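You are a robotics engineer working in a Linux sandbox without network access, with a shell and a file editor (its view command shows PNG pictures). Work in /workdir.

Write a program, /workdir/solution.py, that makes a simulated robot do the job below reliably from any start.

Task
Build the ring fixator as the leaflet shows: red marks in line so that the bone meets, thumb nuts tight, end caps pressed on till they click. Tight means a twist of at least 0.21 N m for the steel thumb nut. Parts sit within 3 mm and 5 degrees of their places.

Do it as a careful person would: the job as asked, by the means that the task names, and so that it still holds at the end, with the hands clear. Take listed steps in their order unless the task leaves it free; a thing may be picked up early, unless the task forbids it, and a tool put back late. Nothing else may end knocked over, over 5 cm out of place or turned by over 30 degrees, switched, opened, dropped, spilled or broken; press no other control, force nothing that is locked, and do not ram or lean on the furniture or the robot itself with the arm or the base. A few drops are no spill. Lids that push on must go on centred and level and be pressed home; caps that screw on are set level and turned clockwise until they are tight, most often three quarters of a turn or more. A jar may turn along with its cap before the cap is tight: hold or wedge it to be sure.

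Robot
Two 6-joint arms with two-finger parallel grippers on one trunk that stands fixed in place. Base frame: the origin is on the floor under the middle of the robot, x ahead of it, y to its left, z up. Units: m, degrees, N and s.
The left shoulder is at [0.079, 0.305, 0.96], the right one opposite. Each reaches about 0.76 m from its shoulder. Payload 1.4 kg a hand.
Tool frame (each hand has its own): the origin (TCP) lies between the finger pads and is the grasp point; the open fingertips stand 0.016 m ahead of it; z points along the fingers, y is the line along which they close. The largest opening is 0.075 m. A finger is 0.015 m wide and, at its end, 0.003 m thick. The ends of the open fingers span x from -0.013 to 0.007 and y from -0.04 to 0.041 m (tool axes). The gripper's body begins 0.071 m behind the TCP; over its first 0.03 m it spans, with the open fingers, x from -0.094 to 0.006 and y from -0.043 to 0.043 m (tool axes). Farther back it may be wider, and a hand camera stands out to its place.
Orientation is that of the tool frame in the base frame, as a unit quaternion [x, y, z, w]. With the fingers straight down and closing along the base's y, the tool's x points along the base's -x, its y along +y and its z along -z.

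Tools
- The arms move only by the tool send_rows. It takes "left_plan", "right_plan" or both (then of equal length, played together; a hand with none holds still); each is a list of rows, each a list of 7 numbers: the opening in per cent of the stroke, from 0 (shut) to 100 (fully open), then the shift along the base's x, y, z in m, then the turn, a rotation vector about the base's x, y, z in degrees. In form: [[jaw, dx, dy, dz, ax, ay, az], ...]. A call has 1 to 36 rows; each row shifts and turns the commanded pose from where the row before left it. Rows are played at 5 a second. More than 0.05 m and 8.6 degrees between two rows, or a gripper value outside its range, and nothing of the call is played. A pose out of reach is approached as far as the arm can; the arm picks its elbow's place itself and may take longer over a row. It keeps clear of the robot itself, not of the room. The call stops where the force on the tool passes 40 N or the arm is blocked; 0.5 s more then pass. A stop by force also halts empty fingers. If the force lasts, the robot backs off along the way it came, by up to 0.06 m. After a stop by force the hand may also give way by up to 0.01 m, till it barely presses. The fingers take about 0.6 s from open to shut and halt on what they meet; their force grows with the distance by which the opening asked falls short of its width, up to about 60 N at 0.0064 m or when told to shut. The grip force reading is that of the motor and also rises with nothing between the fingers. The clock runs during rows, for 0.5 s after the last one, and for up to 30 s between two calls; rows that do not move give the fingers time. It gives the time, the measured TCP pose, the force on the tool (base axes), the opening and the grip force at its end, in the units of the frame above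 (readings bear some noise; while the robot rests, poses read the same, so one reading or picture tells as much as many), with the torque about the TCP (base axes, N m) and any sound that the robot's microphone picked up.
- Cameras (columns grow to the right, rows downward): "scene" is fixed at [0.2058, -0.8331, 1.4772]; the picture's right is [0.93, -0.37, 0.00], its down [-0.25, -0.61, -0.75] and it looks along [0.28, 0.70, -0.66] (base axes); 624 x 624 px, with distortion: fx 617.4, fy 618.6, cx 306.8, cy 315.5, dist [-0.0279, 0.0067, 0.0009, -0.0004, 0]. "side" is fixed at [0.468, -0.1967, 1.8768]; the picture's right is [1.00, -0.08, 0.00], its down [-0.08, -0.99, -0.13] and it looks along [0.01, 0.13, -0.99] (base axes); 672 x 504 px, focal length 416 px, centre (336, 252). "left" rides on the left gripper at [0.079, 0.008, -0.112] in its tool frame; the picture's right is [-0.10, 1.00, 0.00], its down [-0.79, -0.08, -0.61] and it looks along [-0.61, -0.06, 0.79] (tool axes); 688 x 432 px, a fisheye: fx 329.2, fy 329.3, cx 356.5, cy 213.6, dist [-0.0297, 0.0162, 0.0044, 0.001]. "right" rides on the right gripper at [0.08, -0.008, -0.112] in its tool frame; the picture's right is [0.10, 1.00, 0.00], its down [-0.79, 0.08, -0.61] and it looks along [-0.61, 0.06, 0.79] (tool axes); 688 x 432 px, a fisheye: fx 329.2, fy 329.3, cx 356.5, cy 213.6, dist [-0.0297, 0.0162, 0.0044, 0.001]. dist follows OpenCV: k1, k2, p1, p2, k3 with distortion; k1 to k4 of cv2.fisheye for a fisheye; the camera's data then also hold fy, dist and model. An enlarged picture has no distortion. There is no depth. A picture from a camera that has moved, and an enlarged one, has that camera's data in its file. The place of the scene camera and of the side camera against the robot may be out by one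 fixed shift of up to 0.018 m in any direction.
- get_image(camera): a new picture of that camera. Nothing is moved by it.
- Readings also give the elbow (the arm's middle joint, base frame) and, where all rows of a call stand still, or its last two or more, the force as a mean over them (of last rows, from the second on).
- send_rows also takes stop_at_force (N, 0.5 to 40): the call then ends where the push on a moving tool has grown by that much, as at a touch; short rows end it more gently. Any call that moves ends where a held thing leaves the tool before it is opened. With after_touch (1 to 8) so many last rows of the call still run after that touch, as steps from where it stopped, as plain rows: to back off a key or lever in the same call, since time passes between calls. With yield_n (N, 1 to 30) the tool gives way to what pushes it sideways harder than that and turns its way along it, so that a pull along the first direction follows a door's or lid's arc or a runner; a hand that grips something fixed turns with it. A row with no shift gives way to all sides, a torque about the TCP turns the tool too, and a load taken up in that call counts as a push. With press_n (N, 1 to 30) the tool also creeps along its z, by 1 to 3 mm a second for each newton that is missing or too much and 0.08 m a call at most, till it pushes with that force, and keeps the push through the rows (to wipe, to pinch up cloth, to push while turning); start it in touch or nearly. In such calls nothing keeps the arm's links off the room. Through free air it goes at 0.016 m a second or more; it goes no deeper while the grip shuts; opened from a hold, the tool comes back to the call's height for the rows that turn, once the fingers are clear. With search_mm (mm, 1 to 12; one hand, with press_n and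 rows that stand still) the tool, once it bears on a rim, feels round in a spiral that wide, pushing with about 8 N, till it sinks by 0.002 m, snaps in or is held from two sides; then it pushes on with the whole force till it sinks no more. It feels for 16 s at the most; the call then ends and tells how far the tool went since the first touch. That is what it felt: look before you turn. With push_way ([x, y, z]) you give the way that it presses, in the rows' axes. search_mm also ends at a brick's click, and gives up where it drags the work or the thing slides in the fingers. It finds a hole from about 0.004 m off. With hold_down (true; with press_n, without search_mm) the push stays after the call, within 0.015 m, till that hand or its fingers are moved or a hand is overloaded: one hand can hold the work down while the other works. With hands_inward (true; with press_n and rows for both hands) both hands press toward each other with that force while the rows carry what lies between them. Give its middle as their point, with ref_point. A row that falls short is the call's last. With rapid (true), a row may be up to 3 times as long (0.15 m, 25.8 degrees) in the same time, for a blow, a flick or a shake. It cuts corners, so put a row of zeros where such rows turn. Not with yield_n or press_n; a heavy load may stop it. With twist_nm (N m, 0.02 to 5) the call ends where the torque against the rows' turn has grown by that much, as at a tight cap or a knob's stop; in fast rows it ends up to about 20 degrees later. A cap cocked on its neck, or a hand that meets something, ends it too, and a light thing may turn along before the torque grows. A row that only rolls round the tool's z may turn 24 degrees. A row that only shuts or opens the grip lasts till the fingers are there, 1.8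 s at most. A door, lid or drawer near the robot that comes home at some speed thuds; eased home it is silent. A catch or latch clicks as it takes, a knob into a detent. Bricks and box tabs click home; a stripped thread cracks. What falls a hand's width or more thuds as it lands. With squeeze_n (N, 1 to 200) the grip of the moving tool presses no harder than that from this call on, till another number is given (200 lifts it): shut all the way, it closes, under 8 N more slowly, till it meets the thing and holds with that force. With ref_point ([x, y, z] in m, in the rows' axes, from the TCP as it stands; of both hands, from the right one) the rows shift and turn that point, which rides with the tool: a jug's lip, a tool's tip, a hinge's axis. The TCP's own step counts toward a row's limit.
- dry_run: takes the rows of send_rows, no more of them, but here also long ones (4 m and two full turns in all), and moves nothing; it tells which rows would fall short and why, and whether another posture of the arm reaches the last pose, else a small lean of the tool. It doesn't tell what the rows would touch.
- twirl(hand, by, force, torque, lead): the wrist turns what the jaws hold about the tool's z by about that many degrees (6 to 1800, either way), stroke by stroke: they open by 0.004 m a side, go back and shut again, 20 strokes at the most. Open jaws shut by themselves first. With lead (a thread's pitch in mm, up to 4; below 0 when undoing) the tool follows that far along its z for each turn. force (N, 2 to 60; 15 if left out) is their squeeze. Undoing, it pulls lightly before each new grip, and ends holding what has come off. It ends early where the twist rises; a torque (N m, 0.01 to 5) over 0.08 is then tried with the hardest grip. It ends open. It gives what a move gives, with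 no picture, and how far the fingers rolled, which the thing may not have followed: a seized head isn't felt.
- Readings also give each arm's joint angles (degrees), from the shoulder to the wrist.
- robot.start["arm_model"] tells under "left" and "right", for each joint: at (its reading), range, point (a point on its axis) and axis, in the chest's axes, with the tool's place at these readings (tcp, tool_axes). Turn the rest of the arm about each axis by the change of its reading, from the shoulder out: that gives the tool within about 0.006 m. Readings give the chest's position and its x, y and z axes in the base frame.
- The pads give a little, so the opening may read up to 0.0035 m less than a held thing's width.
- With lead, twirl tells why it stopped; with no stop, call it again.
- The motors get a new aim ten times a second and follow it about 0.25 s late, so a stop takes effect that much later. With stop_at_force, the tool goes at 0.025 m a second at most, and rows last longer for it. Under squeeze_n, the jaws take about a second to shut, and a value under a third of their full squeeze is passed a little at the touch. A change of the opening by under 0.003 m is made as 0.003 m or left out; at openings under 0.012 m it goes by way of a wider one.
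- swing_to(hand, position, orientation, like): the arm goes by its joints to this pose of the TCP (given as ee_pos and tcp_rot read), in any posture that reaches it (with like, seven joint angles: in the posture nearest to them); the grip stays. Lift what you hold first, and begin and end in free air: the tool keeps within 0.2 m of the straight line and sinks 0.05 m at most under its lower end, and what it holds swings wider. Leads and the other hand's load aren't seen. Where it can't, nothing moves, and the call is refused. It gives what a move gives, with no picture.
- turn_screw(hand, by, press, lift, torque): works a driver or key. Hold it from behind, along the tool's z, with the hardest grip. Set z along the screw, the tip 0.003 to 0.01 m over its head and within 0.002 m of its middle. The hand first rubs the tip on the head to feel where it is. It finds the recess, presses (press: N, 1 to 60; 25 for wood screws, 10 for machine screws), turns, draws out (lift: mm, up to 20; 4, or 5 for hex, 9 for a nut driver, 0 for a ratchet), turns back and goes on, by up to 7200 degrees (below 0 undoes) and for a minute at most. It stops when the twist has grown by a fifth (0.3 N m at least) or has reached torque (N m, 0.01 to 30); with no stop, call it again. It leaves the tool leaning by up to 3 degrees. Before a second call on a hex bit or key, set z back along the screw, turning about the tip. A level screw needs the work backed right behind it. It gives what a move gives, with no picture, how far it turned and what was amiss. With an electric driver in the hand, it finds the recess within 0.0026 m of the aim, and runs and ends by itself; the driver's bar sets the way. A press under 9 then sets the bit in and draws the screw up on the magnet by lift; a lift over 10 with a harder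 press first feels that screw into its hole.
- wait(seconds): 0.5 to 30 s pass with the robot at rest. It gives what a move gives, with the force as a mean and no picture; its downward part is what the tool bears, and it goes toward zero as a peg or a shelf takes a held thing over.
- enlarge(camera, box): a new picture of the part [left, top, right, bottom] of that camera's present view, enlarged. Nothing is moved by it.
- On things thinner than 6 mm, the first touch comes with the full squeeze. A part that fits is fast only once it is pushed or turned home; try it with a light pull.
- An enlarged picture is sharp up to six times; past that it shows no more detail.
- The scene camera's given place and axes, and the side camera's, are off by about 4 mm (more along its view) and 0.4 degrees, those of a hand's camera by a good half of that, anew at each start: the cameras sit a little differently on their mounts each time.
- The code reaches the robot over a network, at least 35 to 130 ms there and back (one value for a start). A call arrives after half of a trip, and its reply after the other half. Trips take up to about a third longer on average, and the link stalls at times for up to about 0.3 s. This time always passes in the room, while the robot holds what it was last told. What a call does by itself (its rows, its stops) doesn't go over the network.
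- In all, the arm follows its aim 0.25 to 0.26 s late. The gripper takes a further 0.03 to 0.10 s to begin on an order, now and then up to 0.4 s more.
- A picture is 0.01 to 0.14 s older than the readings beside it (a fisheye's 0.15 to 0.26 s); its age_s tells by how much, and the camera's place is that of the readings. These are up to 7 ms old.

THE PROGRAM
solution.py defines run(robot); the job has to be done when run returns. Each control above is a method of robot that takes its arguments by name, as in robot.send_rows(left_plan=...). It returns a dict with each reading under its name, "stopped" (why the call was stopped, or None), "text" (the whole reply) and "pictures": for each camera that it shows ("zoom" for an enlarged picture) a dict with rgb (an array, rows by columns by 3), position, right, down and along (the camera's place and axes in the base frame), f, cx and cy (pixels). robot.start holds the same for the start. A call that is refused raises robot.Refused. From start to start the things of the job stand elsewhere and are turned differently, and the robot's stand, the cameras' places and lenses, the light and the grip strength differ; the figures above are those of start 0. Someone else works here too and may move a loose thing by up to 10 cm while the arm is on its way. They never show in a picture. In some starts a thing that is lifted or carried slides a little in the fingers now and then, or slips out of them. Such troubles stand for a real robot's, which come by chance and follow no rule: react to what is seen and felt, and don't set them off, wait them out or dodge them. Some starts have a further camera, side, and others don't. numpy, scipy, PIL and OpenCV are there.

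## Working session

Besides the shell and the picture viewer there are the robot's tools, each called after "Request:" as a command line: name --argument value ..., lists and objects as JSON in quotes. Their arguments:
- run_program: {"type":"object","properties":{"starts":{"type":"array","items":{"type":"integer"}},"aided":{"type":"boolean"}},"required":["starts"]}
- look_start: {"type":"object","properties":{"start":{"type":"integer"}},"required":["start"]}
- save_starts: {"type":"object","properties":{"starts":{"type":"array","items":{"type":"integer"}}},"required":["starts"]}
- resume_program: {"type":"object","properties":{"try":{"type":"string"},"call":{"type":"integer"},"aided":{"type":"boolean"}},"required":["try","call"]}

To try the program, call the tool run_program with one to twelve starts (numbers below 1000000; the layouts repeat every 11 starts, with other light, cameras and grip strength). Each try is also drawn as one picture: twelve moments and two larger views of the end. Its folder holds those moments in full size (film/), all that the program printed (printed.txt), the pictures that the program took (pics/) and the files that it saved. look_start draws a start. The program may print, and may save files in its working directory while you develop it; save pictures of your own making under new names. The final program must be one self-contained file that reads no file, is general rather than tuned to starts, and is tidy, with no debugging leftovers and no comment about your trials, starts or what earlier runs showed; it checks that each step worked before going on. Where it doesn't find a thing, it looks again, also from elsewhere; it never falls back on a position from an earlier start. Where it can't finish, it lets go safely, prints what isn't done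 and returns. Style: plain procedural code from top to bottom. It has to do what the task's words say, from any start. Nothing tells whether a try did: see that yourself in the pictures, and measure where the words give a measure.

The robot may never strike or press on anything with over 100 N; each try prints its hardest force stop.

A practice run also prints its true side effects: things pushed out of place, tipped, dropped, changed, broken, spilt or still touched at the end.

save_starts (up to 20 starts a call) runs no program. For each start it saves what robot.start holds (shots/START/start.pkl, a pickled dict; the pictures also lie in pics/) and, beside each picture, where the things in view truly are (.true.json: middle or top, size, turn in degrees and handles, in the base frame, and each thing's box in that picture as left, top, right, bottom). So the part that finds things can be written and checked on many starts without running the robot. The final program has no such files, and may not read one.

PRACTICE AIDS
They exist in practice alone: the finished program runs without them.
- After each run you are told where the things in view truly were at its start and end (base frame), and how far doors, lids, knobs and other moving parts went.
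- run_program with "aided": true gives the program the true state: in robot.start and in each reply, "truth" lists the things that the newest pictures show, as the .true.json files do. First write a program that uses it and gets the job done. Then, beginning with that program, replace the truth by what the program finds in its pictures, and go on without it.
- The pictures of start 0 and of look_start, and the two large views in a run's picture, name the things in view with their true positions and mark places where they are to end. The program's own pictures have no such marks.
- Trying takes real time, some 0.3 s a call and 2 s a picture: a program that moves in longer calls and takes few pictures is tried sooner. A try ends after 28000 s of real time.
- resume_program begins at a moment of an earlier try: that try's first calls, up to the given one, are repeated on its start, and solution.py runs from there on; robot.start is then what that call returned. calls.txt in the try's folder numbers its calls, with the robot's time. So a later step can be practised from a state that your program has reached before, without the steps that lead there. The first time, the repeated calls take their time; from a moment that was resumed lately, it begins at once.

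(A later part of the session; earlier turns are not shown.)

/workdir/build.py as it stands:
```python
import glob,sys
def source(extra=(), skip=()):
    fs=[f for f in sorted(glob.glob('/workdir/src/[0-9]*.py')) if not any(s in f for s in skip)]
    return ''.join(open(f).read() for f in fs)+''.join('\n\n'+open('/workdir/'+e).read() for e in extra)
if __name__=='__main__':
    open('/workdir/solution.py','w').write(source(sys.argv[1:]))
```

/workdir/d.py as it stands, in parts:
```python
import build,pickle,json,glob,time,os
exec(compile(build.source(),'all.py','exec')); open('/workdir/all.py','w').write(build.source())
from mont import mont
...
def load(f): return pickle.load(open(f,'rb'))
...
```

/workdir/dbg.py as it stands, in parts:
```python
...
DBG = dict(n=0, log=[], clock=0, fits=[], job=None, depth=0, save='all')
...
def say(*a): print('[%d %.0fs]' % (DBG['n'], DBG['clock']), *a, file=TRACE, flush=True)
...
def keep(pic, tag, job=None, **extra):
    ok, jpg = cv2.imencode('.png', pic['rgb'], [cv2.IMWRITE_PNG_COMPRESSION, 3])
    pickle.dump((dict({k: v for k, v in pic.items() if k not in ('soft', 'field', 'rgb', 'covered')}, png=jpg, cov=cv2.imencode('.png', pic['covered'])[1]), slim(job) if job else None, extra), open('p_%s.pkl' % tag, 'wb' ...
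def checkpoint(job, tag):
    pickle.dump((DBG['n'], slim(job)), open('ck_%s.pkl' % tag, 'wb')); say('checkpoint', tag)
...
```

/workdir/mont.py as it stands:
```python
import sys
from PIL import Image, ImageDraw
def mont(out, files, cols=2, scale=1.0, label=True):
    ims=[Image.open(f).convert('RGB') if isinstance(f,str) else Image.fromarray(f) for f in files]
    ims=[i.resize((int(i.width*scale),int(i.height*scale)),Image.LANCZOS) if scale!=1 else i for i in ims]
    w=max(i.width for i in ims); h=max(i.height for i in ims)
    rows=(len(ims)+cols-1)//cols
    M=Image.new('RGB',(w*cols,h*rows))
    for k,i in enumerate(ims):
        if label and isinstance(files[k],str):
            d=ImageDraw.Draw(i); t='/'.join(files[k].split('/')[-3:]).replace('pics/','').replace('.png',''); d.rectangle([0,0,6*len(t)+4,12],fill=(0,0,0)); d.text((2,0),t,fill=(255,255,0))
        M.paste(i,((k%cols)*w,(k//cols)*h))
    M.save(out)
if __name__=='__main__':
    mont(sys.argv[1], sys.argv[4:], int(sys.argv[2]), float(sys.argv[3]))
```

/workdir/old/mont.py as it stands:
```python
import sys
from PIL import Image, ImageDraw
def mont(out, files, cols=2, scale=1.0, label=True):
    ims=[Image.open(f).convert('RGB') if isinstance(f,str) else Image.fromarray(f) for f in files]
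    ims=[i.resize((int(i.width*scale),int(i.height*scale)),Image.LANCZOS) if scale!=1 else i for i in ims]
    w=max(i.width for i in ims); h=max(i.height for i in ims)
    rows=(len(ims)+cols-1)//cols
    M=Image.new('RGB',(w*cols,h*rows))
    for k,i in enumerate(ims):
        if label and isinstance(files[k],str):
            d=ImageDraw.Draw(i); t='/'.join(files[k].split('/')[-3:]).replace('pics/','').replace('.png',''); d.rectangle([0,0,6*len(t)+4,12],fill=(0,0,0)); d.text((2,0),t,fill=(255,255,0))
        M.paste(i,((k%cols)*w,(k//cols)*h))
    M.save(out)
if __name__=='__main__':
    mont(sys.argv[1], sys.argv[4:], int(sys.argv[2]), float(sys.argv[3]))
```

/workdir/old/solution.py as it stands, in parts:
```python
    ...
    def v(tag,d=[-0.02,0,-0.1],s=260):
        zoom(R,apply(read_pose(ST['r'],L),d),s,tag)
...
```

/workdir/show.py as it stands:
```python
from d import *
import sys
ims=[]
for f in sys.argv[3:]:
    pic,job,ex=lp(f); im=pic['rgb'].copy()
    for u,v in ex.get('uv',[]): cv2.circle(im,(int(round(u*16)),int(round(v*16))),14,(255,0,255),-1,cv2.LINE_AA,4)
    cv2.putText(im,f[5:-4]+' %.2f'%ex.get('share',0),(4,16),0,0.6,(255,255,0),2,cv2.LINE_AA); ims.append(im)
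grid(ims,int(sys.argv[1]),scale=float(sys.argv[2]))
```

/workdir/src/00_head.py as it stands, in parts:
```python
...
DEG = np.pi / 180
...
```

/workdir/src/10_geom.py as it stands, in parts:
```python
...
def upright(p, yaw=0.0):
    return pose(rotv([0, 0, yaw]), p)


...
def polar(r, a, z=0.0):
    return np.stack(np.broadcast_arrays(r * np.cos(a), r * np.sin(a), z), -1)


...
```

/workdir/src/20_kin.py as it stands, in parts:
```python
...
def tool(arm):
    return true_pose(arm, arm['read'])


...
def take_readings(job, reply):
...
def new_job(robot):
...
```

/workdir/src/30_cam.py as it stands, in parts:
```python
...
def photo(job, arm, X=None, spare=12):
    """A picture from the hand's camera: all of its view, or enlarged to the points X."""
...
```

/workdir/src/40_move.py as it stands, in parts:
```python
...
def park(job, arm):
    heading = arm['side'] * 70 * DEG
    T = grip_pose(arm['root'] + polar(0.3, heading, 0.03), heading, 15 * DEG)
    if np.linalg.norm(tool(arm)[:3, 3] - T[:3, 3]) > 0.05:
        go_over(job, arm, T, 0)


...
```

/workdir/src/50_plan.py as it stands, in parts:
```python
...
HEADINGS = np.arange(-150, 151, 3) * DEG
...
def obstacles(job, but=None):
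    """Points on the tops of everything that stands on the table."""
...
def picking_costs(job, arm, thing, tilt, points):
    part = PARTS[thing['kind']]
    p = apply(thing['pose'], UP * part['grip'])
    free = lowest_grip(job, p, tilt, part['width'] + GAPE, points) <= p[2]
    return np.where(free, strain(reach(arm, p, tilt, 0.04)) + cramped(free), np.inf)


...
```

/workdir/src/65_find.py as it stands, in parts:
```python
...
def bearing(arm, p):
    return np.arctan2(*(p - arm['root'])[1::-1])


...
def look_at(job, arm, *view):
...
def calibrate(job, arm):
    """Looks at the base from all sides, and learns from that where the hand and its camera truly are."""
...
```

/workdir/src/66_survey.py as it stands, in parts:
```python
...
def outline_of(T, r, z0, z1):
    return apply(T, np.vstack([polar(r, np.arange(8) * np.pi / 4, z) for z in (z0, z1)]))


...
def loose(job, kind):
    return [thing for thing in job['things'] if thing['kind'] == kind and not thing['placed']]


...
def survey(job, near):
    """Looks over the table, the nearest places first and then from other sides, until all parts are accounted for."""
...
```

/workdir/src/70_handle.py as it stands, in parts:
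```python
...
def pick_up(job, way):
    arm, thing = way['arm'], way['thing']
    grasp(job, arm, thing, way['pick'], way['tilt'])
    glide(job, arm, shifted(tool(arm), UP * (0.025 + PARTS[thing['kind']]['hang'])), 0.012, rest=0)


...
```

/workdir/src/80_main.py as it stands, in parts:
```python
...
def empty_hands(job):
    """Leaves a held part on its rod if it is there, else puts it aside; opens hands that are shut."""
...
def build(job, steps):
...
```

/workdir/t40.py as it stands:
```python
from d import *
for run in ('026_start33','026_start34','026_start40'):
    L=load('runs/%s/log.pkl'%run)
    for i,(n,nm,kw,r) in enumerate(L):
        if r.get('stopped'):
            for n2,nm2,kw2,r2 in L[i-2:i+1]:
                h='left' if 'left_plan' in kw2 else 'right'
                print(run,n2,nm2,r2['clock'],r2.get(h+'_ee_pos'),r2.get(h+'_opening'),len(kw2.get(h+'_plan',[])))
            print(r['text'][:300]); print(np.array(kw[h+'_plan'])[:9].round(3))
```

```bash
cd /workdir && python3 - <<'E'
s=open('d.py').read()
s=s.replace("import build,pickle,json,glob,time,os\nexec(compile(build.source(),'all.py','exec')); open('/workdir/all.py','w').write(build.source())","import build as B_,pickle,json,glob,time,os\nexec(compile(B_.source(),'all.py','exec')); open('/workdir/all.py','w').write(B_.source())")
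open('d.py','w').write(s)
E
python3 t40.py; ls runs/026_start40 | tail -50 | tr '\n' ' '; cat runs/026_start40/trace.txt | cut -c1-200 | sed -n 10,30p
```

```text
026_start33 344 send_rows 584.9 [0.4885, -0.4278, 0.7646] 0.0154 1
026_start33 345 send_rows 586.3 [0.4856, -0.4271, 0.783] 0.0154 4
026_start33 346 send_rows 588.1 [0.4965, -0.413, 0.9508] 0.0 24
clock: 588.1
left_ee_pos: [0.1711, 0.5844, 0.9969]
left_tcp_rot: [-0.551, 0.824, 0.077, 0.109]
left_force: [0.8, 0.1, -0.4]
left_torque: [-0.01, 0.0, 0.0]
left_opening: 0.023
left_grip_force: 0.1
left_joint angles: [-68.5, 2.7, 0.0, 97.4, 64.5, 90.1, -1.0]
left_elbow: [0.0721, 0.3301, 1.224]
right_e
[[ 0.    -0.     0.     0.017  0.     0.     0.   ]
 [ 0.     0.     0.     0.034  0.    -0.    -0.   ]
 [ 0.    -0.     0.     0.034  0.     0.     0.   ]
 [ 0.     0.     0.     0.034 -0.    -0.    -0.   ]
 [ 0.    -0.     0.     0.034  0.     0.     0.   ]
 [ 0.     0.007  0.012  0.014  1.182  0.395  3.947]
 [ 0.     0.011  0.02   0.     1.842  0.602  6.922]
 [ 0.     0.011  0.021  0.     1.606  0.49   6.99 ]
 [ 0.     0.01   0.021  0.     1.367  0.357  7.048]]
026_start34 369 send_rows 588.2 [0.2828, -0.1322, 0.7642] 0.0155 1
026_start34 370 send_rows 589.6 [0.2809, -0.13, 0.783] 0.0153 4
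026_start34 371 send_rows 591.6 [0.303, -0.1052, 0.9506] 0.0 18
clock: 591.6
left_ee_pos: [0.303, -0.1052, 0.9506]
left_tcp_rot: [0.604, 0.743, -0.203, 0.204]
left_force: [0.9, -1.2, 0.9]
left_torque: [0.0, 0.01, 0.05]
left_opening: 0.0
left_grip_force: 41.5
left_joint angles: [55.4, 26.2, 0.0, 82.0, 41.7, 74.7, -18.7]
left_elbow: [0.1381, 0.188, 1.197]
right_ee
[[ 0.     0.     0.     0.016  0.     0.     0.   ]
 [ 0.    -0.     0.     0.033  0.    -0.     0.   ]
 [ 0.     0.    -0.     0.033  0.     0.     0.   ]
 [ 0.    -0.     0.     0.033  0.     0.     0.   ]
 [ 0.     0.     0.     0.033  0.     0.     0.   ]
 [ 0.     0.011  0.012  0.017  0.185  0.016  0.362]
 [ 0.     0.021  0.025  0.     0.291  0.065  0.752]
 [ 0.     0.019  0.027  0.     0.176  0.096  0.793]
 [ 0.     0.017  0.028  0.     0.051  0.112  0.841]]
026_start40 72 send_rows 120.5 [0.5299, 0.3824, 0.7834] 0.0151 1
026_start40 73 send_rows 121.9 [0.5268, 0.381, 0.8011] 0.015 4
026_start40 74 send_rows 123.4 [0.5278, 0.3809, 0.9265] 0.0 21
clock: 123.4
left_ee_pos: [0.5278, 0.3809, 0.9265]
left_tcp_rot: [0.45, 0.811, -0.173, 0.331]
left_force: [-1.0, -0.9, -1.4]
left_torque: [0.01, 0.0, 0.01]
left_opening: 0.0
left_grip_force: 39.1
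left_joint angles: [-19.6, 37.1, 0.0, 71.6, 58.4, 47.7, -72.6]
left_elbow: [0.2289, 0.36, 1.1708]
right_
[[ 0.    -0.     0.     0.017 -0.     0.    -0.   ]
 [ 0.     0.     0.     0.035 -0.     0.     0.   ]
 [ 0.     0.     0.     0.035  0.    -0.     0.   ]
 [ 0.    -0.     0.     0.035 -0.     0.    -0.   ]
 [ 0.     0.     0.     0.035  0.     0.     0.   ]
 [ 0.     0.011 -0.024  0.009  1.195  1.042 -0.019]
 [ 0.     0.012 -0.032  0.001  1.436  0.988  0.206]
 [ 0.     0.01  -0.033  0.001  1.196  0.564  0.432]
 [ 0.     0.008 -0.034  0.001  0.914  0.207  0.61 ]]
p_0265_spot.pkl p_0268_spot.pkl p_0270_spot.pkl p_0272_spot.pkl p_0274_spot.pkl p_0276_spot.pkl p_0278_spot.pkl p_0280_spot.pkl p_0282_spot.pkl p_0285_spot.pkl p_0287_spot.pkl p_0289_spot.pkl p_0291_spot.pkl p_0294_spot.pkl p_0297_spot.pkl p_0300_spot.pkl p_0303_spot.pkl p_0306_spot.pkl p_0308_spot.pkl p_0310_spot.pkl p_0312_spot.pkl p_0315_spot.pkl p_0317_spot.pkl p_0319_spot.pkl p_0321_spot.pkl p_0323_spot.pkl p_0325_spot.pkl p_0327_spot.pkl p_0329_spot.pkl p_0331_spot.pkl p_0333_spot.pkl p_0336_spot.pkl p_0338_spot.pkl p_0340_spot.pkl p_0342_spot.pkl p_0345_spot.pkl p_0347_spot.pkl p_0350_spot.pkl p_0353_spot.pkl p_0355_spot.pkl p_0358_spot.pkl p_0360_spot.pkl p_0362_spot.pkl p_0364_spot.pkl p_0366_spot.pkl pics printed.txt solution.py start.pkl trace.txt [65 106s] spot [0.42   0.3431 0.7602] [('short spacer', 0.9), ('short spacer', 0.92), ('short spacer', 0.91), ('short spacer', 0.91), ('long spacer', 0.92), ('long spacer', 0.83), ('long spacer', 0.84
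[65 106s] surveyed True [('gold ring', [0.457, -0.26, 0.781]), ('collar', [0.494, -0.411, 0.748]), ('collar', [0.549, -0.403, 0.748]), ('collar', [0.603, -0.395, 0.748]), ('thumb nut', [0.611, -0.444,
[65 106s] checkpoint short_spacer0
[65 106s] pick short spacer left [0.5308 0.3729 0.7482] tilt/pick/place/drop/cost [ 45. -57. -48.  26.   1.]
[67 113s]  locate 0.99 [-0.9  0.4  1.2] colour 1.00
[71 119s]  locate 0.99 [-0.2 -0.4  0.2] colour 0.50
[73 122s]  picked F [-1.   0.3 -0.4] Tq [ 0.03 -0.01  0.01] op 15.0
[74 123s] STOPPED: stopped in row 5 (left hand): the held thing left the tool; the commanded pose is now the measured one
[74 123s] !! Mishap in play: the part has slipped out of the fingers
[74 123s] >> empty_hands
[79 130s]  frame 0.89 [ 0.1  0.1 -0.4]
[79 130s]  height 0.44 None colour 0.00
[81 133s]  frame 0.85 [-0.1 -0.2 -0.2]
[81 133s]  height 0.45 None colour 0.00
[83 136s]  frame 0.87 [ 0.1  0.1 -0.1]
[83 136s]  height 0.15 None colour 0.00
[85 141s]  frame 0.91 [0.1 0.  0.3]
[85 141s]  height 0.35 None colour 0.00
[87 146s]  frame 0.89 [ 0.4  0.1 -0.3]
[87 146s]  height 0.26 None colour 0.00
[87 146s] >> look_again
```

```bash
cd /workdir && cat > e18.py <<'E'
def main(robot):
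    job = new_job(robot); rng = np.random.default_rng(int(abs(robot.start['left_ee_pos'][0]) * 1e4))
    for arm in job['arms'].values(): calibrate(job, arm)
    survey(job, tool(job['arms']['right'])[:3, 3])
    checkpoint(job, 'begin')
    order = ['short spacer', 'long spacer', 'thumb nut', 'end cap', 'collar'] * 2 + ['blue ring', 'gold ring']
    for kind in order:
        try:
            names = {'short spacer': 'short spacer', 'long spacer': 'long spacer', 'blue fixator ring': 'blue ring', 'gold fixator ring': 'gold ring', 'steel collar': 'collar', 'steel thumb nut': 'thumb nut', 'end cap': 'end cap'}
            ways = []
            for thing in loose(job, kind):
                if thing.get('dropped'): continue
                points = obstacles(job, thing)
                for arm in job['arms'].values():
                    c = picking_costs(job, arm, thing, 35 * DEG, points)
                    listed = any(names.get(t['name']) == kind and np.hypot(*(np.array(t['centre'][:2]) - thing['pose'][:2, 3])) < 0.012 for t in SEEN.values())
                    ways.append((c.min() + 30 * (not listed) + rng.random() * 3, len(ways), dict(arm=arm, thing=thing, tilt=35 * DEG, pick=HEADINGS[c.argmin()])))
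            if not ways or min(ways)[0] > 100: continue
            way = min(ways)[2]; arm = way['arm']; thing = way['thing']; thing['dropped'] = True
            pick_up(job, way)
            k = rng.integers(1, 6); v = polar(0.02, rng.random() * 6.28)
            rows = [[0 if i < k else 100, 0, 0, 0.03, 0, 0, 0] if i < 5 else [0 if i < k else 100, v[0], v[1], 0, 0, 0, 0] for i in range(7)]
            arm.update(held=None, load=None, jaw=OPEN)
            r = take_readings(job, job['robot'].send_rows(**{arm['hand'] + '_plan': rows})); arm['aim'] = arm['read']
            r = job['robot'].wait(seconds=2)
            p = thing['pose'][:3, 3]
            say('DROPPED', kind, 'row', k, 'from', p)
            checkpoint(job, 'dropped_%d' % DBG['n'])
            near = np.r_[p[:2], job['table'] + 0.02]
            for aside, steep in ((0, 62), (40 * arm['side'], 50)):
                if look_at(job, arm, near, bearing(arm, near) + aside * DEG, steep, 0.34):
                    pic = photo(job, arm, outline_of(upright(near), 0.13, -0.02, 0.02), 0)
                    keep(pic, '%04d_drop' % DBG['n'], job, centre=near, truth=DBG['truth'], kind=kind)
        except Mishap as m:
            say('mishap', m); empty_hands(job)
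    for arm in job['arms'].values(): park(job, arm)
SEEN = {}
_spot = spot
def spot(job, pic, c, h):
    for t in DBG.get('truth', []): SEEN[t['name'], tuple(t['centre'])] = t
    return _spot(job, pic, c, h)
E
python3 build.py dbg.py e18.py
```

```text
(no output)
```

Request:
run_program --starts '[44,46,47,48,49,50,52,54]' --aided true

```text
start 44: the program ran to its end; ended at 424 s after 245 calls; force stops 0; side effects: none; picture: runs/027_start44/film.png
truly, at the start (base frame, m): fixator base middle [0.533, -0.1, 0.826], turned -90.0 degrees; blue fixator ring middle [0.548, 0.1, 0.788], turned -35.0 degrees; gold fixator ring middle [0.484, -0.293, 0.786], turned -177.0 degrees; long spacer middle [0.448, 0.313, 0.775], turned -118.0 degrees; short spacer middle [0.473, 0.361, 0.768], turned -118.0 degrees; steel collar middle [0.488, -0.435, 0.752], turned -102.0 degrees; long spacer middle [0.496, 0.287, 0.775], turned -118.0 degrees; short spacer middle [0.522, 0.335, 0.768], turned -118.0 degrees; steel collar middle [0.542, -0.446, 0.752], turned -102.0 degrees; long spacer middle [0.545, 0.261, 0.775], turned -118.0 degrees; short spacer middle [0.57, 0.31, 0.768], turned -118.0 degrees; steel collar middle [0.596, -0.457, 0.752], turned -102.0 degrees; steel thumb nut middle [0.478, -0.484, 0.755], turned -102.0 degrees; end cap middle [0.468, -0.533, 0.756], turned -102.0 degrees; steel thumb nut middle [0.532, -0.495, 0.755], turned -102.0 degrees; end cap middle [0.522, -0.544, 0.756], turned -102.0 degrees
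truly, at the end (base frame, m): fixator base middle [0.533, -0.1, 0.826], turned -90.0 degrees; blue fixator ring middle [0.54, 0.103, 0.788], turned -36.0 degrees; gold fixator ring middle [0.485, -0.29, 0.786], turned -177.0 degrees; long spacer middle [0.447, 0.312, 0.775], turned -118.0 degrees; short spacer middle [0.472, 0.361, 0.768], turned -150.0 degrees; steel collar middle [0.488, -0.435, 0.752], turned -102.0 degrees; long spacer middle [0.496, 0.287, 0.775], turned -116.0 degrees; short spacer middle [0.497, 0.32, 0.755], turned 108.0 degrees; steel collar middle [0.543, -0.443, 0.752], turned -116.0 degrees; long spacer middle [0.544, 0.261, 0.775], turned -122.0 degrees; short spacer middle [0.57, 0.31, 0.768], turned -118.0 degrees; steel collar middle [0.596, -0.455, 0.752], turned -102.0 degrees; steel thumb nut middle [0.477, -0.484, 0.755], turned -102.0 degrees; end cap middle [0.467, -0.531, 0.756], turned -102.0 degrees; steel thumb nut middle [0.528, -0.493, 0.755], turned -101.0 degrees; end cap middle [0.539, -0.542, 0.755], turned -81.0 degrees
calls 245 clock 423.8

start 46: the program ran to its end; ended at 430 s after 247 calls; force stops 0; side effects: none; picture: runs/027_start46/film.png
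truly, at the start (base frame, m): fixator base middle [0.578, -0.054, 0.826], turned -90.0 degrees; blue fixator ring middle [0.62, 0.159, 0.788], turned -11.0 degrees; gold fixator ring middle [0.487, -0.275, 0.786], turned -178.0 degrees; long spacer middle [0.495, 0.304, 0.775], turned -56.0 degrees; short spacer middle [0.464, 0.35, 0.768], turned -56.0 degrees; steel collar middle [0.509, -0.398, 0.752], turned -95.0 degrees; long spacer middle [0.541, 0.335, 0.775], turned -56.0 degrees; short spacer middle [0.51, 0.38, 0.768], turned -56.0 degrees; steel collar middle [0.564, -0.402, 0.752], turned -95.0 degrees; long spacer middle [0.586, 0.366, 0.775], turned -56.0 degrees; short spacer middle [0.556, 0.411, 0.768], turned -56.0 degrees; steel collar middle [0.619, -0.407, 0.752], turned -95.0 degrees; steel thumb nut middle [0.505, -0.448, 0.755], turned -95.0 degrees; end cap middle [0.501, -0.498, 0.756], turned -95.0 degrees; steel thumb nut middle [0.56, -0.452, 0.755], turned -95.0 degrees; end cap middle [0.556, -0.502, 0.756], turned -95.0 degrees
truly, at the end (base frame, m): fixator base middle [0.578, -0.054, 0.826], turned -90.0 degrees; blue fixator ring middle [0.612, 0.153, 0.788], turned -12.0 degrees; gold fixator ring middle [0.502, -0.279, 0.786], turned -178.0 degrees; long spacer middle [0.495, 0.304, 0.775], turned -53.0 degrees; short spacer middle [0.44, 0.343, 0.755], turned -75.0 degrees; steel collar middle [0.511, -0.396, 0.752], turned -95.0 degrees; long spacer middle [0.541, 0.334, 0.775], turned -59.0 degrees; short spacer middle [0.51, 0.38, 0.768], turned -56.0 degrees; steel collar middle [0.564, -0.402, 0.752], turned -95.0 degrees; long spacer middle [0.586, 0.365, 0.775], turned -56.0 degrees; short spacer middle [0.555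, 0.411, 0.768], turned -52.0 degrees; steel collar middle [0.616, -0.406, 0.752], turned -95.0 degrees; steel thumb nut middle [0.499, -0.446, 0.755], turned -95.0 degrees; end cap middle [0.491, -0.494, 0.756], turned -95.0 degrees; steel thumb nut middle [0.561, -0.452, 0.755], turned -95.0 degrees; end cap middle [0.553, -0.501, 0.756], turned -95.0 degrees
calls 247 clock 429.8

start 47: the program ran to its end; ended at 434 s after 246 calls; force stops 0; side effects: none; picture: runs/027_start47/film.png
truly, at the start (base frame, m): fixator base middle [0.533, 0.0, 0.826], turned -90.0 degrees; blue fixator ring middle [0.601, 0.207, 0.788], turned -17.0 degrees; gold fixator ring middle [0.578, -0.231, 0.786], turned -172.0 degrees; long spacer middle [0.418, 0.349, 0.775], turned -75.0 degrees; short spacer middle [0.404, 0.402, 0.768], turned -75.0 degrees; steel collar middle [0.463, -0.381, 0.752], turned -84.0 degrees; long spacer middle [0.471, 0.363, 0.775], turned -75.0 degrees; short spacer middle [0.457, 0.416, 0.768], turned -75.0 degrees; steel collar middle [0.518, -0.375, 0.752], turned -84.0 degrees; long spacer middle [0.524, 0.378, 0.775], turned -75.0 degrees; short spacer middle [0.51, 0.431, 0.768], turned -75.0 degrees; steel collar middle [0.573, -0.37, 0.752], turned -84.0 degrees; steel thumb nut middle [0.468, -0.43, 0.755], turned -84.0 degrees; end cap middle [0.473, -0.48, 0.756], turned -84.0 degrees; steel thumb nut middle [0.523, -0.425, 0.755], turned -84.0 degrees; end cap middle [0.528, -0.475, 0.756], turned -84.0 degrees
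truly, at the end (base frame, m): fixator base middle [0.533, 0.0, 0.826], turned -90.0 degrees; blue fixator ring middle [0.504, 0.168, 0.768], turned -23.0 degrees; gold fixator ring middle [0.574, -0.23, 0.786], turned -172.0 degrees; long spacer middle [0.417, 0.348, 0.775], turned -73.0 degrees; short spacer middle [0.382, 0.387, 0.755], turned -58.0 degrees; steel collar middle [0.463, -0.38, 0.752], turned -85.0 degrees; long spacer middle [0.47, 0.362, 0.775], turned -75.0 degrees; short spacer middle [0.456, 0.415, 0.768], turned -75.0 degrees; steel collar middle [0.518, -0.375, 0.752], turned -84.0 degrees; long spacer middle [0.523, 0.377, 0.775], turned -75.0 degrees; short spacer middle [0.488, 0.417, 0.755], turned -62.0 degrees; steel collar middle [0.572, -0.37, 0.752], turned -85.0 degrees; steel thumb nut middle [0.463, -0.429, 0.755], turned -84.0 degrees; end cap middle [0.473, -0.48, 0.756], turned -84.0 degrees; steel thumb nut middle [0.519, -0.422, 0.755], turned -85.0 degrees; end cap middle [0.53, -0.475, 0.756], turned -85.0 degrees
calls 246 clock 434.3

start 48: the program ran to its end; ended at 384 s after 220 calls; force stops 0; side effects: none; picture: runs/027_start48/film.png
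truly, at the start (base frame, m): fixator base middle [0.533, 0.0, 0.826], turned -90.0 degrees; blue fixator ring middle [0.657, 0.206, 0.788], turned -5.0 degrees; gold fixator ring middle [0.652, -0.21, 0.786], turned -166.0 degrees; long spacer middle [0.37, 0.297, 0.775], turned -111.0 degrees; short spacer middle [0.389, 0.348, 0.768], turned -111.0 degrees; steel collar middle [0.405, -0.37, 0.752], turned -86.0 degrees; long spacer middle [0.421, 0.277, 0.775], turned -111.0 degrees; short spacer middle [0.441, 0.328, 0.768], turned -111.0 degrees; steel collar middle [0.459, -0.367, 0.752], turned -86.0 degrees; long spacer middle [0.473, 0.257, 0.775], turned -111.0 degrees; short spacer middle [0.492, 0.309, 0.768], turned -111.0 degrees; steel collar middle [0.514, -0.363, 0.752], turned -86.0 degrees; steel thumb nut middle [0.408, -0.42, 0.755], turned -86.0 degrees; end cap middle [0.411, -0.47, 0.756], turned -86.0 degrees; steel thumb nut middle [0.463, -0.416, 0.755], turned -86.0 degrees; end cap middle [0.466, -0.466, 0.756], turned -86.0 degrees
truly, at the end (base frame, m): fixator base middle [0.533, 0.0, 0.826], turned -90.0 degrees; blue fixator ring middle [0.657, 0.206, 0.788], turned -5.0 degrees; gold fixator ring middle [0.585, -0.202, 0.776], turned -163.0 degrees; long spacer middle [0.33, 0.335, 0.752], turned 66.0 degrees; short spacer middle [0.389, 0.348, 0.768], turned -111.0 degrees; steel collar middle [0.402, -0.37, 0.752], turned -87.0 degrees; long spacer middle [0.42, 0.277, 0.775], turned -111.0 degrees; short spacer middle [0.44, 0.328, 0.768], turned -84.0 degrees; steel collar middle [0.457, -0.366, 0.752], turned -87.0 degrees; long spacer middle [0.436, 0.263, 0.756], turned -82.0 degrees; short spacer middle [0.472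, 0.294, 0.755], turned -52.0 degrees; steel collar middle [0.514, -0.363, 0.752], turned -86.0 degrees; steel thumb nut middle [0.407, -0.419, 0.755], turned -86.0 degrees; end cap middle [0.411, -0.47, 0.756], turned -86.0 degrees; steel thumb nut middle [0.46, -0.416, 0.755], turned -86.0 degrees; end cap middle [0.466, -0.466, 0.756], turned -86.0 degrees
calls 220 clock 384.1

start 49: the program ran to its end; ended at 400 s after 228 calls; force stops 0; side effects: none; picture: runs/027_start49/film.png
truly, at the start (base frame, m): fixator base middle [0.55, -0.004, 0.826], turned -88.0 degrees; blue fixator ring middle [0.548, 0.2, 0.788], turned -35.0 degrees; gold fixator ring middle [0.508, -0.207, 0.786], turned -160.0 degrees; long spacer middle [0.485, 0.394, 0.775], turned -105.0 degrees; short spacer middle [0.5, 0.447, 0.768], turned -105.0 degrees; steel collar middle [0.451, -0.356, 0.752], turned -93.0 degrees; long spacer middle [0.538, 0.379, 0.775], turned -105.0 degrees; short spacer middle [0.553, 0.432, 0.768], turned -105.0 degrees; steel collar middle [0.506, -0.359, 0.752], turned -93.0 degrees; long spacer middle [0.591, 0.365, 0.775], turned -105.0 degrees; short spacer middle [0.606, 0.418, 0.768], turned -105.0 degrees; steel collar middle [0.561, -0.361, 0.752], turned -93.0 degrees; steel thumb nut middle [0.449, -0.406, 0.755], turned -93.0 degrees; end cap middle [0.447, -0.456, 0.756], turned -93.0 degrees; steel thumb nut middle [0.504, -0.409, 0.755], turned -93.0 degrees; end cap middle [0.502, -0.459, 0.756], turned -93.0 degrees
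truly, at the end (base frame, m): fixator base middle [0.55, -0.004, 0.826], turned -88.0 degrees; blue fixator ring middle [0.545, 0.201, 0.788], turned -35.0 degrees; gold fixator ring middle [0.504, -0.21, 0.786], turned -158.0 degrees; long spacer middle [0.485, 0.394, 0.775], turned -103.0 degrees; short spacer middle [0.499, 0.446, 0.768], turned -112.0 degrees; steel collar middle [0.453, -0.358, 0.752], turned -93.0 degrees; long spacer middle [0.538, 0.379, 0.775], turned -105.0 degrees; short spacer middle [0.552, 0.432, 0.768], turned -105.0 degrees; steel collar middle [0.506, -0.359, 0.752], turned -93.0 degrees; long spacer middle [0.591, 0.365, 0.775], turned -85.0 degrees; short spacer middle [0.605, 0.418, 0.768], turned -120.0 degrees; steel collar middle [0.561, -0.361, 0.752], turned -93.0 degrees; steel thumb nut middle [0.441, -0.398, 0.755], turned -93.0 degrees; end cap middle [0.448, -0.456, 0.756], turned -92.0 degrees; steel thumb nut middle [0.504, -0.408, 0.755], turned -93.0 degrees; end cap middle [0.502, -0.459, 0.756], turned -93.0 degrees
calls 228 clock 399.9

start 50: the program ran to its end; ended at 446 s after 242 calls; force stops 0; side effects: none; picture: runs/027_start50/film.png
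truly, at the start (base frame, m): fixator base middle [0.483, 0.25, 0.826], turned -90.0 degrees; blue fixator ring middle [0.504, 0.447, 0.788], turned -9.0 degrees; gold fixator ring middle [0.525, 0.068, 0.786], turned -176.0 degrees; long spacer middle [0.512, 0.584, 0.775], turned -81.0 degrees; short spacer middle [0.503, 0.638, 0.768], turned -81.0 degrees; steel collar middle [0.414, -0.101, 0.752], turned -122.0 degrees; long spacer middle [0.566, 0.593, 0.775], turned -81.0 degrees; short spacer middle [0.557, 0.647, 0.768], turned -81.0 degrees; steel collar middle [0.461, -0.13, 0.752], turned -122.0 degrees; long spacer middle [0.621, 0.602, 0.775], turned -81.0 degrees; short spacer middle [0.612, 0.656, 0.768], turned -81.0 degrees; steel collar middle [0.508, -0.159, 0.752], turned -122.0 degrees; steel thumb nut middle [0.388, -0.143, 0.755], turned -122.0 degrees; end cap middle [0.361, -0.185, 0.756], turned -122.0 degrees; steel thumb nut middle [0.435, -0.172, 0.755], turned -122.0 degrees; end cap middle [0.408, -0.215, 0.756], turned -122.0 degrees
truly, at the end (base frame, m): fixator base middle [0.483, 0.25, 0.826], turned -90.0 degrees; blue fixator ring middle [0.509, 0.447, 0.788], turned -9.0 degrees; gold fixator ring middle [0.507, 0.073, 0.786], turned -176.0 degrees; long spacer middle [0.525, 0.578, 0.775], turned -81.0 degrees; short spacer middle [0.503, 0.638, 0.768], turned -79.0 degrees; steel collar middle [0.411, -0.1, 0.752], turned -122.0 degrees; long spacer middle [0.566, 0.593, 0.775], turned -83.0 degrees; short spacer middle [0.556, 0.647, 0.768], turned -79.0 degrees; steel collar middle [0.461, -0.13, 0.752], turned -122.0 degrees; long spacer middle [0.62, 0.602, 0.775], turned -80.0 degrees; short spacer middle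 [0.611, 0.656, 0.768], turned -80.0 degrees; steel collar middle [0.507, -0.159, 0.752], turned -121.0 degrees; steel thumb nut middle [0.383, -0.144, 0.755], turned -122.0 degrees; end cap middle [0.361, -0.185, 0.756], turned -122.0 degrees; steel thumb nut middle [0.435, -0.172, 0.755], turned -122.0 degrees; end cap middle [0.405, -0.214, 0.756], turned -122.0 degrees
calls 242 clock 446.1

start 52: the program ran to its end; ended at 455 s after 257 calls; force stops 0; side effects: fix mid was dropped, not set down; fix nut1 was dropped, not set down; fix nut0 was dropped, not set down; fix top was dropped, not set down; picture: runs/027_start52/film.png
truly, at the start (base frame, m): fixator base middle [0.533, 0.1, 0.826], turned -90.0 degrees; blue fixator ring middle [0.548, 0.3, 0.788], turned -35.0 degrees; gold fixator ring middle [0.593, -0.094, 0.786], turned -165.0 degrees; long spacer middle [0.507, 0.459, 0.775], turned -94.0 degrees; short spacer middle [0.511, 0.513, 0.768], turned -94.0 degrees; steel collar middle [0.463, -0.239, 0.752], turned -111.0 degrees; long spacer middle [0.562, 0.454, 0.775], turned -94.0 degrees; short spacer middle [0.566, 0.509, 0.768], turned -94.0 degrees; steel collar middle [0.514, -0.259, 0.752], turned -111.0 degrees; long spacer middle [0.617, 0.45, 0.775], turned -94.0 degrees; short spacer middle [0.621, 0.505, 0.768], turned -94.0 degrees; steel collar middle [0.566, -0.279, 0.752], turned -111.0 degrees; steel thumb nut middle [0.445, -0.286, 0.755], turned -111.0 degrees; end cap middle [0.427, -0.333, 0.756], turned -111.0 degrees; steel thumb nut middle [0.496, -0.306, 0.755], turned -111.0 degrees; end cap middle [0.478, -0.352, 0.756], turned -111.0 degrees
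truly, at the end (base frame, m): fixator base middle [0.533, 0.1, 0.826], turned -90.0 degrees; blue fixator ring middle [0.545, 0.3, 0.788], turned -35.0 degrees; gold fixator ring middle [0.595, -0.079, 0.786], turned -163.0 degrees; long spacer middle [0.492, 0.424, 0.754], turned 9.0 degrees; short spacer middle [0.512, 0.514, 0.768], turned -107.0 degrees; steel collar middle [0.464, -0.238, 0.752], turned -112.0 degrees; long spacer middle [0.562, 0.455, 0.775], turned -94.0 degrees; short spacer middle [0.566, 0.51, 0.768], turned -94.0 degrees; steel collar middle [0.514, -0.259, 0.752], turned -111.0 degrees; long spacer middle [0.616, 0.451, 0.775], turned -97.0 degrees; short spacer middle [0.596, 0.489, 0.755], turned 96.0 degrees; steel collar middle [0.565, -0.279, 0.752], turned -111.0 degrees; steel thumb nut middle [0.443, -0.286, 0.755], turned -111.0 degrees; end cap middle [0.426, -0.331, 0.756], turned -111.0 degrees; steel thumb nut middle [0.495, -0.303, 0.755], turned -111.0 degrees; end cap middle [0.476, -0.352, 0.756], turned -108.0 degrees
calls 257 clock 454.9

start 54: the program ran to its end; ended at 396 s after 229 calls; force stops 0; side effects: none; picture: runs/027_start54/film.png
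truly, at the start (base frame, m): fixator base middle [0.533, 0.2, 0.826], turned -90.0 degrees; blue fixator ring middle [0.446, 0.397, 0.788], turned -70.0 degrees; gold fixator ring middle [0.522, 0.011, 0.786], turned -169.0 degrees; long spacer middle [0.424, 0.578, 0.775], turned -85.0 degrees; short spacer middle [0.419, 0.633, 0.768], turned -85.0 degrees; steel collar middle [0.46, -0.152, 0.752], turned -83.0 degrees; long spacer middle [0.479, 0.583, 0.775], turned -85.0 degrees; short spacer middle [0.474, 0.638, 0.768], turned -85.0 degrees; steel collar middle [0.515, -0.145, 0.752], turned -83.0 degrees; long spacer middle [0.533, 0.588, 0.775], turned -85.0 degrees; short spacer middle [0.529, 0.642, 0.768], turned -85.0 degrees; steel collar middle [0.569, -0.138, 0.752], turned -83.0 degrees; steel thumb nut middle [0.466, -0.201, 0.755], turned -83.0 degrees; end cap middle [0.472, -0.251, 0.756], turned -83.0 degrees; steel thumb nut middle [0.521, -0.194, 0.755], turned -83.0 degrees; end cap middle [0.527, -0.244, 0.756], turned -83.0 degrees
truly, at the end (base frame, m): fixator base middle [0.533, 0.2, 0.826], turned -90.0 degrees; blue fixator ring middle [0.439, 0.397, 0.788], turned -63.0 degrees; gold fixator ring middle [0.518, 0.014, 0.786], turned -169.0 degrees; long spacer middle [0.38, 0.562, 0.753], turned -40.0 degrees; short spacer middle [0.418, 0.633, 0.768], turned -88.0 degrees; steel collar middle [0.46, -0.152, 0.752], turned -83.0 degrees; long spacer middle [0.478, 0.582, 0.775], turned -85.0 degrees; short spacer middle [0.473, 0.637, 0.768], turned -85.0 degrees; steel collar middle [0.515, -0.145, 0.752], turned -82.0 degrees; long spacer middle [0.581, 0.612, 0.752], turned -59.0 degrees; short spacer middle [0.528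, 0.642, 0.768], turned -85.0 degrees; steel collar middle [0.569, -0.138, 0.752], turned -83.0 degrees; steel thumb nut middle [0.463, -0.202, 0.755], turned -83.0 degrees; end cap middle [0.472, -0.251, 0.756], turned -83.0 degrees; steel thumb nut middle [0.52, -0.191, 0.755], turned -83.0 degrees; end cap middle [0.556, -0.236, 0.756], turned -86.0 degrees
calls 229 clock 396.3
```

```bash
cd /workdir; for s in 44 46 47 48 49 50 52 54; do echo "== $s"; grep -E "DROPPED|STOPPED|mishap|HEARD|!!" runs/027_start$s/trace.txt | cut -c1-110 | sed 's/from.*//' | tr '\n' ';'; echo; done
```

```text
== 44
[75 122s] DROPPED short spacer row 3 ;[87 143s] DROPPED long spacer row 2 ;[102 171s] DROPPED thumb nut row 3 ;[117 195s] HEARD: thud;[118 198s] DROPPED end cap row 4 ;[134 225s] DROPPED collar row 2 ;[150 254s] DROPPED short spacer row 1 ;[166 283s] DROPPED long spacer row 2 ;[180 308s] DROPPED thumb nut row 1 ;[195 332s] HEARD: thud;[196 335s] DROPPED end cap row 4 ;[210 357s] DROPPED collar row 1 ;[224 383s] DROPPED blue ring row 1 ;[239 412s] HEARD: thud;[240 414s] DROPPED gold ring row 4 ;
== 46
[72 117s] HEARD: thud;[73 119s] DROPPED short spacer row 3 ;[90 150s] DROPPED long spacer row 3 ;[106 180s] DROPPED thumb nut row 1 ;[119 200s] HEARD: thud;[120 203s] DROPPED end cap row 5 ;[135 228s] DROPPED collar row 1 ;[153 262s] DROPPED short spacer row 3 ;[168 288s] DROPPED long spacer row 2 ;[184 319s] DROPPED thumb nut row 2 ;[199 343s] HEARD: thud;[200 345s] DROPPED end cap row 3 ;[212 363s] HEARD: thud;[213 366s] DROPPED collar row 4 ;[228 394s] DROPPED blue ring row 1 ;[241 418s] HEARD: thud;[242 420s] DROPPED gold ring row 3 ;
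== 47
[75 126s] HEARD: thud;[76 128s] DROPPED short spacer row 4 ;[90 153s] DROPPED long spacer row 5 ;[105 181s] HEARD: thud;[106 184s] DROPPED thumb nut row 5 ;[125 216s] DROPPED end cap row 2 ;[138 237s] DROPPED collar row 1 ;[154 265s] HEARD: thud;[155 268s] DROPPED short spacer row 3 ;[169 289s] HEARD: thud;[170 292s] DROPPED long spacer row 5 ;[187 323s] HEARD: thud;[188 325s] DROPPED thumb nut row 4 ;[198 341s] !! Mishap in locate: the end cap is not where it was;[198 341s] mishap the end cap is not where it was;[205 353s] HEARD: thud;[206 355s] DROPPED collar row 4 ;[222 386s] DROPPED blue ring row 4 ;[223 389s] HEARD: thud;[240 422s] HEARD: thud;[241 424s] DROPPED gold ring row 2 ;
== 48
[77 125s] DROPPED short spacer row 2 ;[89 143s] HEARD: thud;[90 145s] DROPPED long spacer row 4 ;[102 166s] HEARD: thud;[103 169s] DROPPED thumb nut row 5 ;[113 185s] !! Mishap in locate: the end cap is not where it was;[113 185s] mishap the end cap is not where it was;[121 199s] DROPPED collar row 2 ;[135 225s] HEARD: thud;[136 227s] DROPPED short spacer row 5 ;[151 255s] DROPPED long spacer row 2 ;[166 282s] DROPPED thumb nut row 2 ;[179 303s] DROPPED end cap row 2 ;[192 324s] DROPPED collar row 3 ;[199 339s] !! Mishap in grasp: the blue ring has been shifted;[199 339s] mishap the blue ring has been shifted;[215 375s] DROPPED gold ring row 2 ;
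== 49
[73 121s] HEARD: thud;[74 124s] DROPPED short spacer row 5 ;[89 151s] DROPPED long spacer row 3 ;[103 175s] HEARD: thud;[104 178s] DROPPED thumb nut row 5 ;[113 192s] !! Mishap in locate: the end cap is not where it was;[113 192s] mishap the end cap is not where it was;[120 204s] HEARD: thud;[121 206s] DROPPED collar row 5 ;[137 237s] DROPPED short spacer row 3 ;[153 264s] DROPPED long spacer row 2 ;[166 288s] HEARD: thud;[167 290s] DROPPED thumb nut row 5 ;[181 312s] HEARD: thud;[182 315s] DROPPED end cap row 4 ;[195 336s] HEARD: thud;[196 338s] DROPPED collar row 5 ;[210 364s] HEARD: thud;[211 366s] DROPPED blue ring row 3 ;[224 392s] STOPPED: stopped in row 7 (right hand): the held thing left the tool; the commanded pose is now the;[224 392s] !! Mishap in play: the part has slipped out of the fingers;[224 392s] mishap the part has slipped out of the fingers;
== 50
[79 133s] DROPPED short spacer row 1 ;[93 157s] DROPPED long spacer row 5 ;[94 160s] HEARD: thud;[106 182s] HEARD: thud;[107 184s] DROPPED thumb nut row 3 ;[117 207s] !! Mishap in locate: the end cap is not where it was;[117 207s] mishap the end cap is not where it was;[128 235s] HEARD: thud;[129 237s] DROPPED collar row 3 ;[145 268s] DROPPED short spacer row 3 ;[158 288s] DROPPED long spacer row 3 ;[172 314s] DROPPED thumb nut row 2 ;[189 345s] DROPPED end cap row 1 ;[206 375s] HEARD: thud;[207 377s] DROPPED collar row 3 ;[222 408s] HEARD: thud;[223 410s] DROPPED blue ring row 5 ;[236 434s] HEARD: thud;[237 436s] DROPPED gold ring row 3 ;
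== 52
[72 118s] DROPPED short spacer row 1 ;[88 143s] HEARD: thud;[89 146s] DROPPED long spacer row 3 ;[102 169s] HEARD: thud;[103 171s] DROPPED thumb nut row 4 ;[118 197s] DROPPED end cap row 2 ;[133 222s] DROPPED collar row 2 ;[153 262s] DROPPED short spacer row 3 ;[171 295s] DROPPED long spacer row 3 ;[183 317s] HEARD: thud;[184 319s] DROPPED thumb nut row 5 ;[203 353s] DROPPED end cap row 1 ;[220 382s] DROPPED collar row 2 ;[234 408s] HEARD: thud;[235 411s] DROPPED blue ring row 3 ;[252 445s] DROPPED gold ring row 5 ;[253 447s] HEARD: thud;
== 54
[76 125s] DROPPED short spacer row 1 ;[90 146s] HEARD: thud;[91 149s] DROPPED long spacer row 4 ;[104 172s] HEARD: thud;[105 175s] DROPPED thumb nut row 5 ;[118 196s] HEARD: thud;[119 198s] DROPPED end cap row 4 ;[132 218s] HEARD: thud;[133 221s] DROPPED collar row 5 ;[147 246s] HEARD: thud;[148 249s] DROPPED short spacer row 3 ;[161 267s] HEARD: thud;[162 270s] DROPPED long spacer row 3 ;[176 294s] HEARD: thud;[177 297s] DROPPED thumb nut row 3 ;[183 306s] !! Mishap in locate: the end cap is not where it was;[183 306s] mishap the end cap is not where it was;[193 323s] HEARD: thud;[194 326s] DROPPED collar row 3 ;[207 351s] HEARD: thud;[208 354s] DROPPED blue ring row 5 ;[223 383s] HEARD: thud;[224 386s] DROPPED gold ring row 2 ;
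```

```bash
cd /workdir && cat > t41.py <<'E'
from d import *
for run in sorted(glob.glob('runs/027_*')):
    last={}
    for n,nm,kw,r in load(run+'/log.pkl'):
        for t in r.get('truth',[]):
            if t['tilt']>3 and nm in('wait','enlarge'): last[(t['name'],tuple(np.round(t['centre'],2)))]=(n,t['tilt'],t['centre'],t['foot_top_z'],t['yaw'])
    print(run)
    for k,v in last.items(): print('  ',k[0],v)
E
python3 t41.py; grep -h -B3 "!! Mishap in \(locate\|grasp\)" runs/027_*/trace.txt | cut -c1-150
```

```text
runs/027_start44
   short spacer (244, 90, [0.497, 0.32, 0.755], [0.745, 0.766], 108.0)
   end cap (244, 87, [0.539, -0.542, 0.755], [0.745, 0.764], -81.0)
runs/027_start46
   short spacer (246, 90, [0.44, 0.343, 0.755], [0.745, 0.766], -75.0)
runs/027_start47
   short spacer (245, 90, [0.488, 0.417, 0.755], [0.745, 0.766], -62.0)
   short spacer (245, 90, [0.382, 0.387, 0.755], [0.745, 0.766], -58.0)
   blue fixator ring (245, 16, [0.504, 0.168, 0.768], [0.712, 0.824], -23.0)
runs/027_start48
   long spacer (219, 100, [0.33, 0.335, 0.752], [0.738, 0.767], 66.0)
   short spacer (219, 90, [0.472, 0.294, 0.755], [0.745, 0.766], -52.0)
   long spacer (219, 90, [0.436, 0.263, 0.756], [0.745, 0.767], -82.0)
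   gold fixator ring (219, 25, [0.585, -0.202, 0.776], [0.703, 0.849], -163.0)
runs/027_start49
runs/027_start50
runs/027_start52
   short spacer (256, 90, [0.596, 0.489, 0.755], [0.745, 0.766], 96.0)
   long spacer (256, 104, [0.492, 0.424, 0.754], [0.738, 0.771], 9.0)
runs/027_start54
   long spacer (228, 100, [0.581, 0.612, 0.752], [0.738, 0.767], -59.0)
   long spacer (228, 102, [0.38, 0.562, 0.753], [0.737, 0.77], -40.0)
[188 325s] checkpoint dropped_188
[192 331s] pick end cap right [ 0.4686 -0.4854  0.7476] tilt/pick/place/drop/cost [ 35. -93.   0.   0.   0.]
[194 335s]  locate 0.98 [-1.2 -0.4  1.4] colour 1.00
[198 341s] !! Mishap in locate: the end cap is not where it was
--
[103 169s] checkpoint dropped_103
[107 175s] pick end cap right [ 0.4837 -0.4647  0.7448] tilt/pick/place/drop/cost [ 35. -90.   0.   0.   0.]
[109 178s]  locate 0.97 [-0.4 -0.8 -0.1] colour 1.00
[113 185s] !! Mishap in locate: the end cap is not where it was
--
[192 324s] checkpoint dropped_192
[196 329s] pick blue ring left [0.6748 0.2097 0.7757] tilt/pick/place/drop/cost [35. -9.  0.  0.  0.]
[199 339s]  locate 0.92 [-9.5 -7.3  2.9] colour 0.92
[199 339s] !! Mishap in grasp: the blue ring has been shifted
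--
[104 178s] checkpoint dropped_104
[108 184s] pick end cap right [ 0.4802 -0.4734  0.7485] tilt/pick/place/drop/cost [ 35. -96.   0.   0.   0.]
[110 187s]  locate 0.97 [ 0.1 -2.2  2.2] colour 0.92
[113 192s] !! Mishap in locate: the end cap is not where it was
--
[107 184s] checkpoint dropped_107
[111 190s] pick end cap left [ 0.3756 -0.1862  0.747 ] tilt/pick/place/drop/cost [ 35. -78.   0.   0.   0.]
[114 202s]  locate 0.99 [-1.   0.1  2.9] colour 1.00
[117 207s] !! Mishap in locate: the end cap is not where it was
--
[177 297s] DROPPED thumb nut row 3 from [ 0.4749 -0.2035  0.7489]
[177 297s] checkpoint dropped_177
[181 303s] pick end cap right [ 0.5347 -0.2486  0.7487] tilt/pick/place/drop/cost [ 35. -63.   0.   0.   0.]
[183 306s] !! Mishap in locate: the end cap is not where it was
```

```bash
cd /workdir && python3 show.py 3 0.8 runs/027_start47/p_0198_locate.pkl runs/027_start48/p_0113_locate.pkl runs/027_start49/p_0113_locate.pkl runs/027_start50/p_0117_locate.pkl runs/027_start54/p_0183_locate.pkl runs/027_start48/p_0199_locate.pkl; grep -A1 "!! Mishap in locate" runs/027_*/trace.txt | grep " locate [0-9]" | cut -c1-150
```

```text
runs/027_start47/trace.txt-[198 341s]  locate 0.98 [0. 0. 0.] colour 0.29
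runs/027_start48/trace.txt-[113 185s]  locate 0.99 [0. 0. 0.] colour 0.46
runs/027_start49/trace.txt-[113 192s]  locate 0.98 [0. 0. 0.] colour 0.25
runs/027_start50/trace.txt-[117 207s]  locate 0.98 [0. 0. 0.] colour 0.29
runs/027_start54/trace.txt-[183 306s]  locate 0.04 [0. 0. 0.] colour 0.00
```

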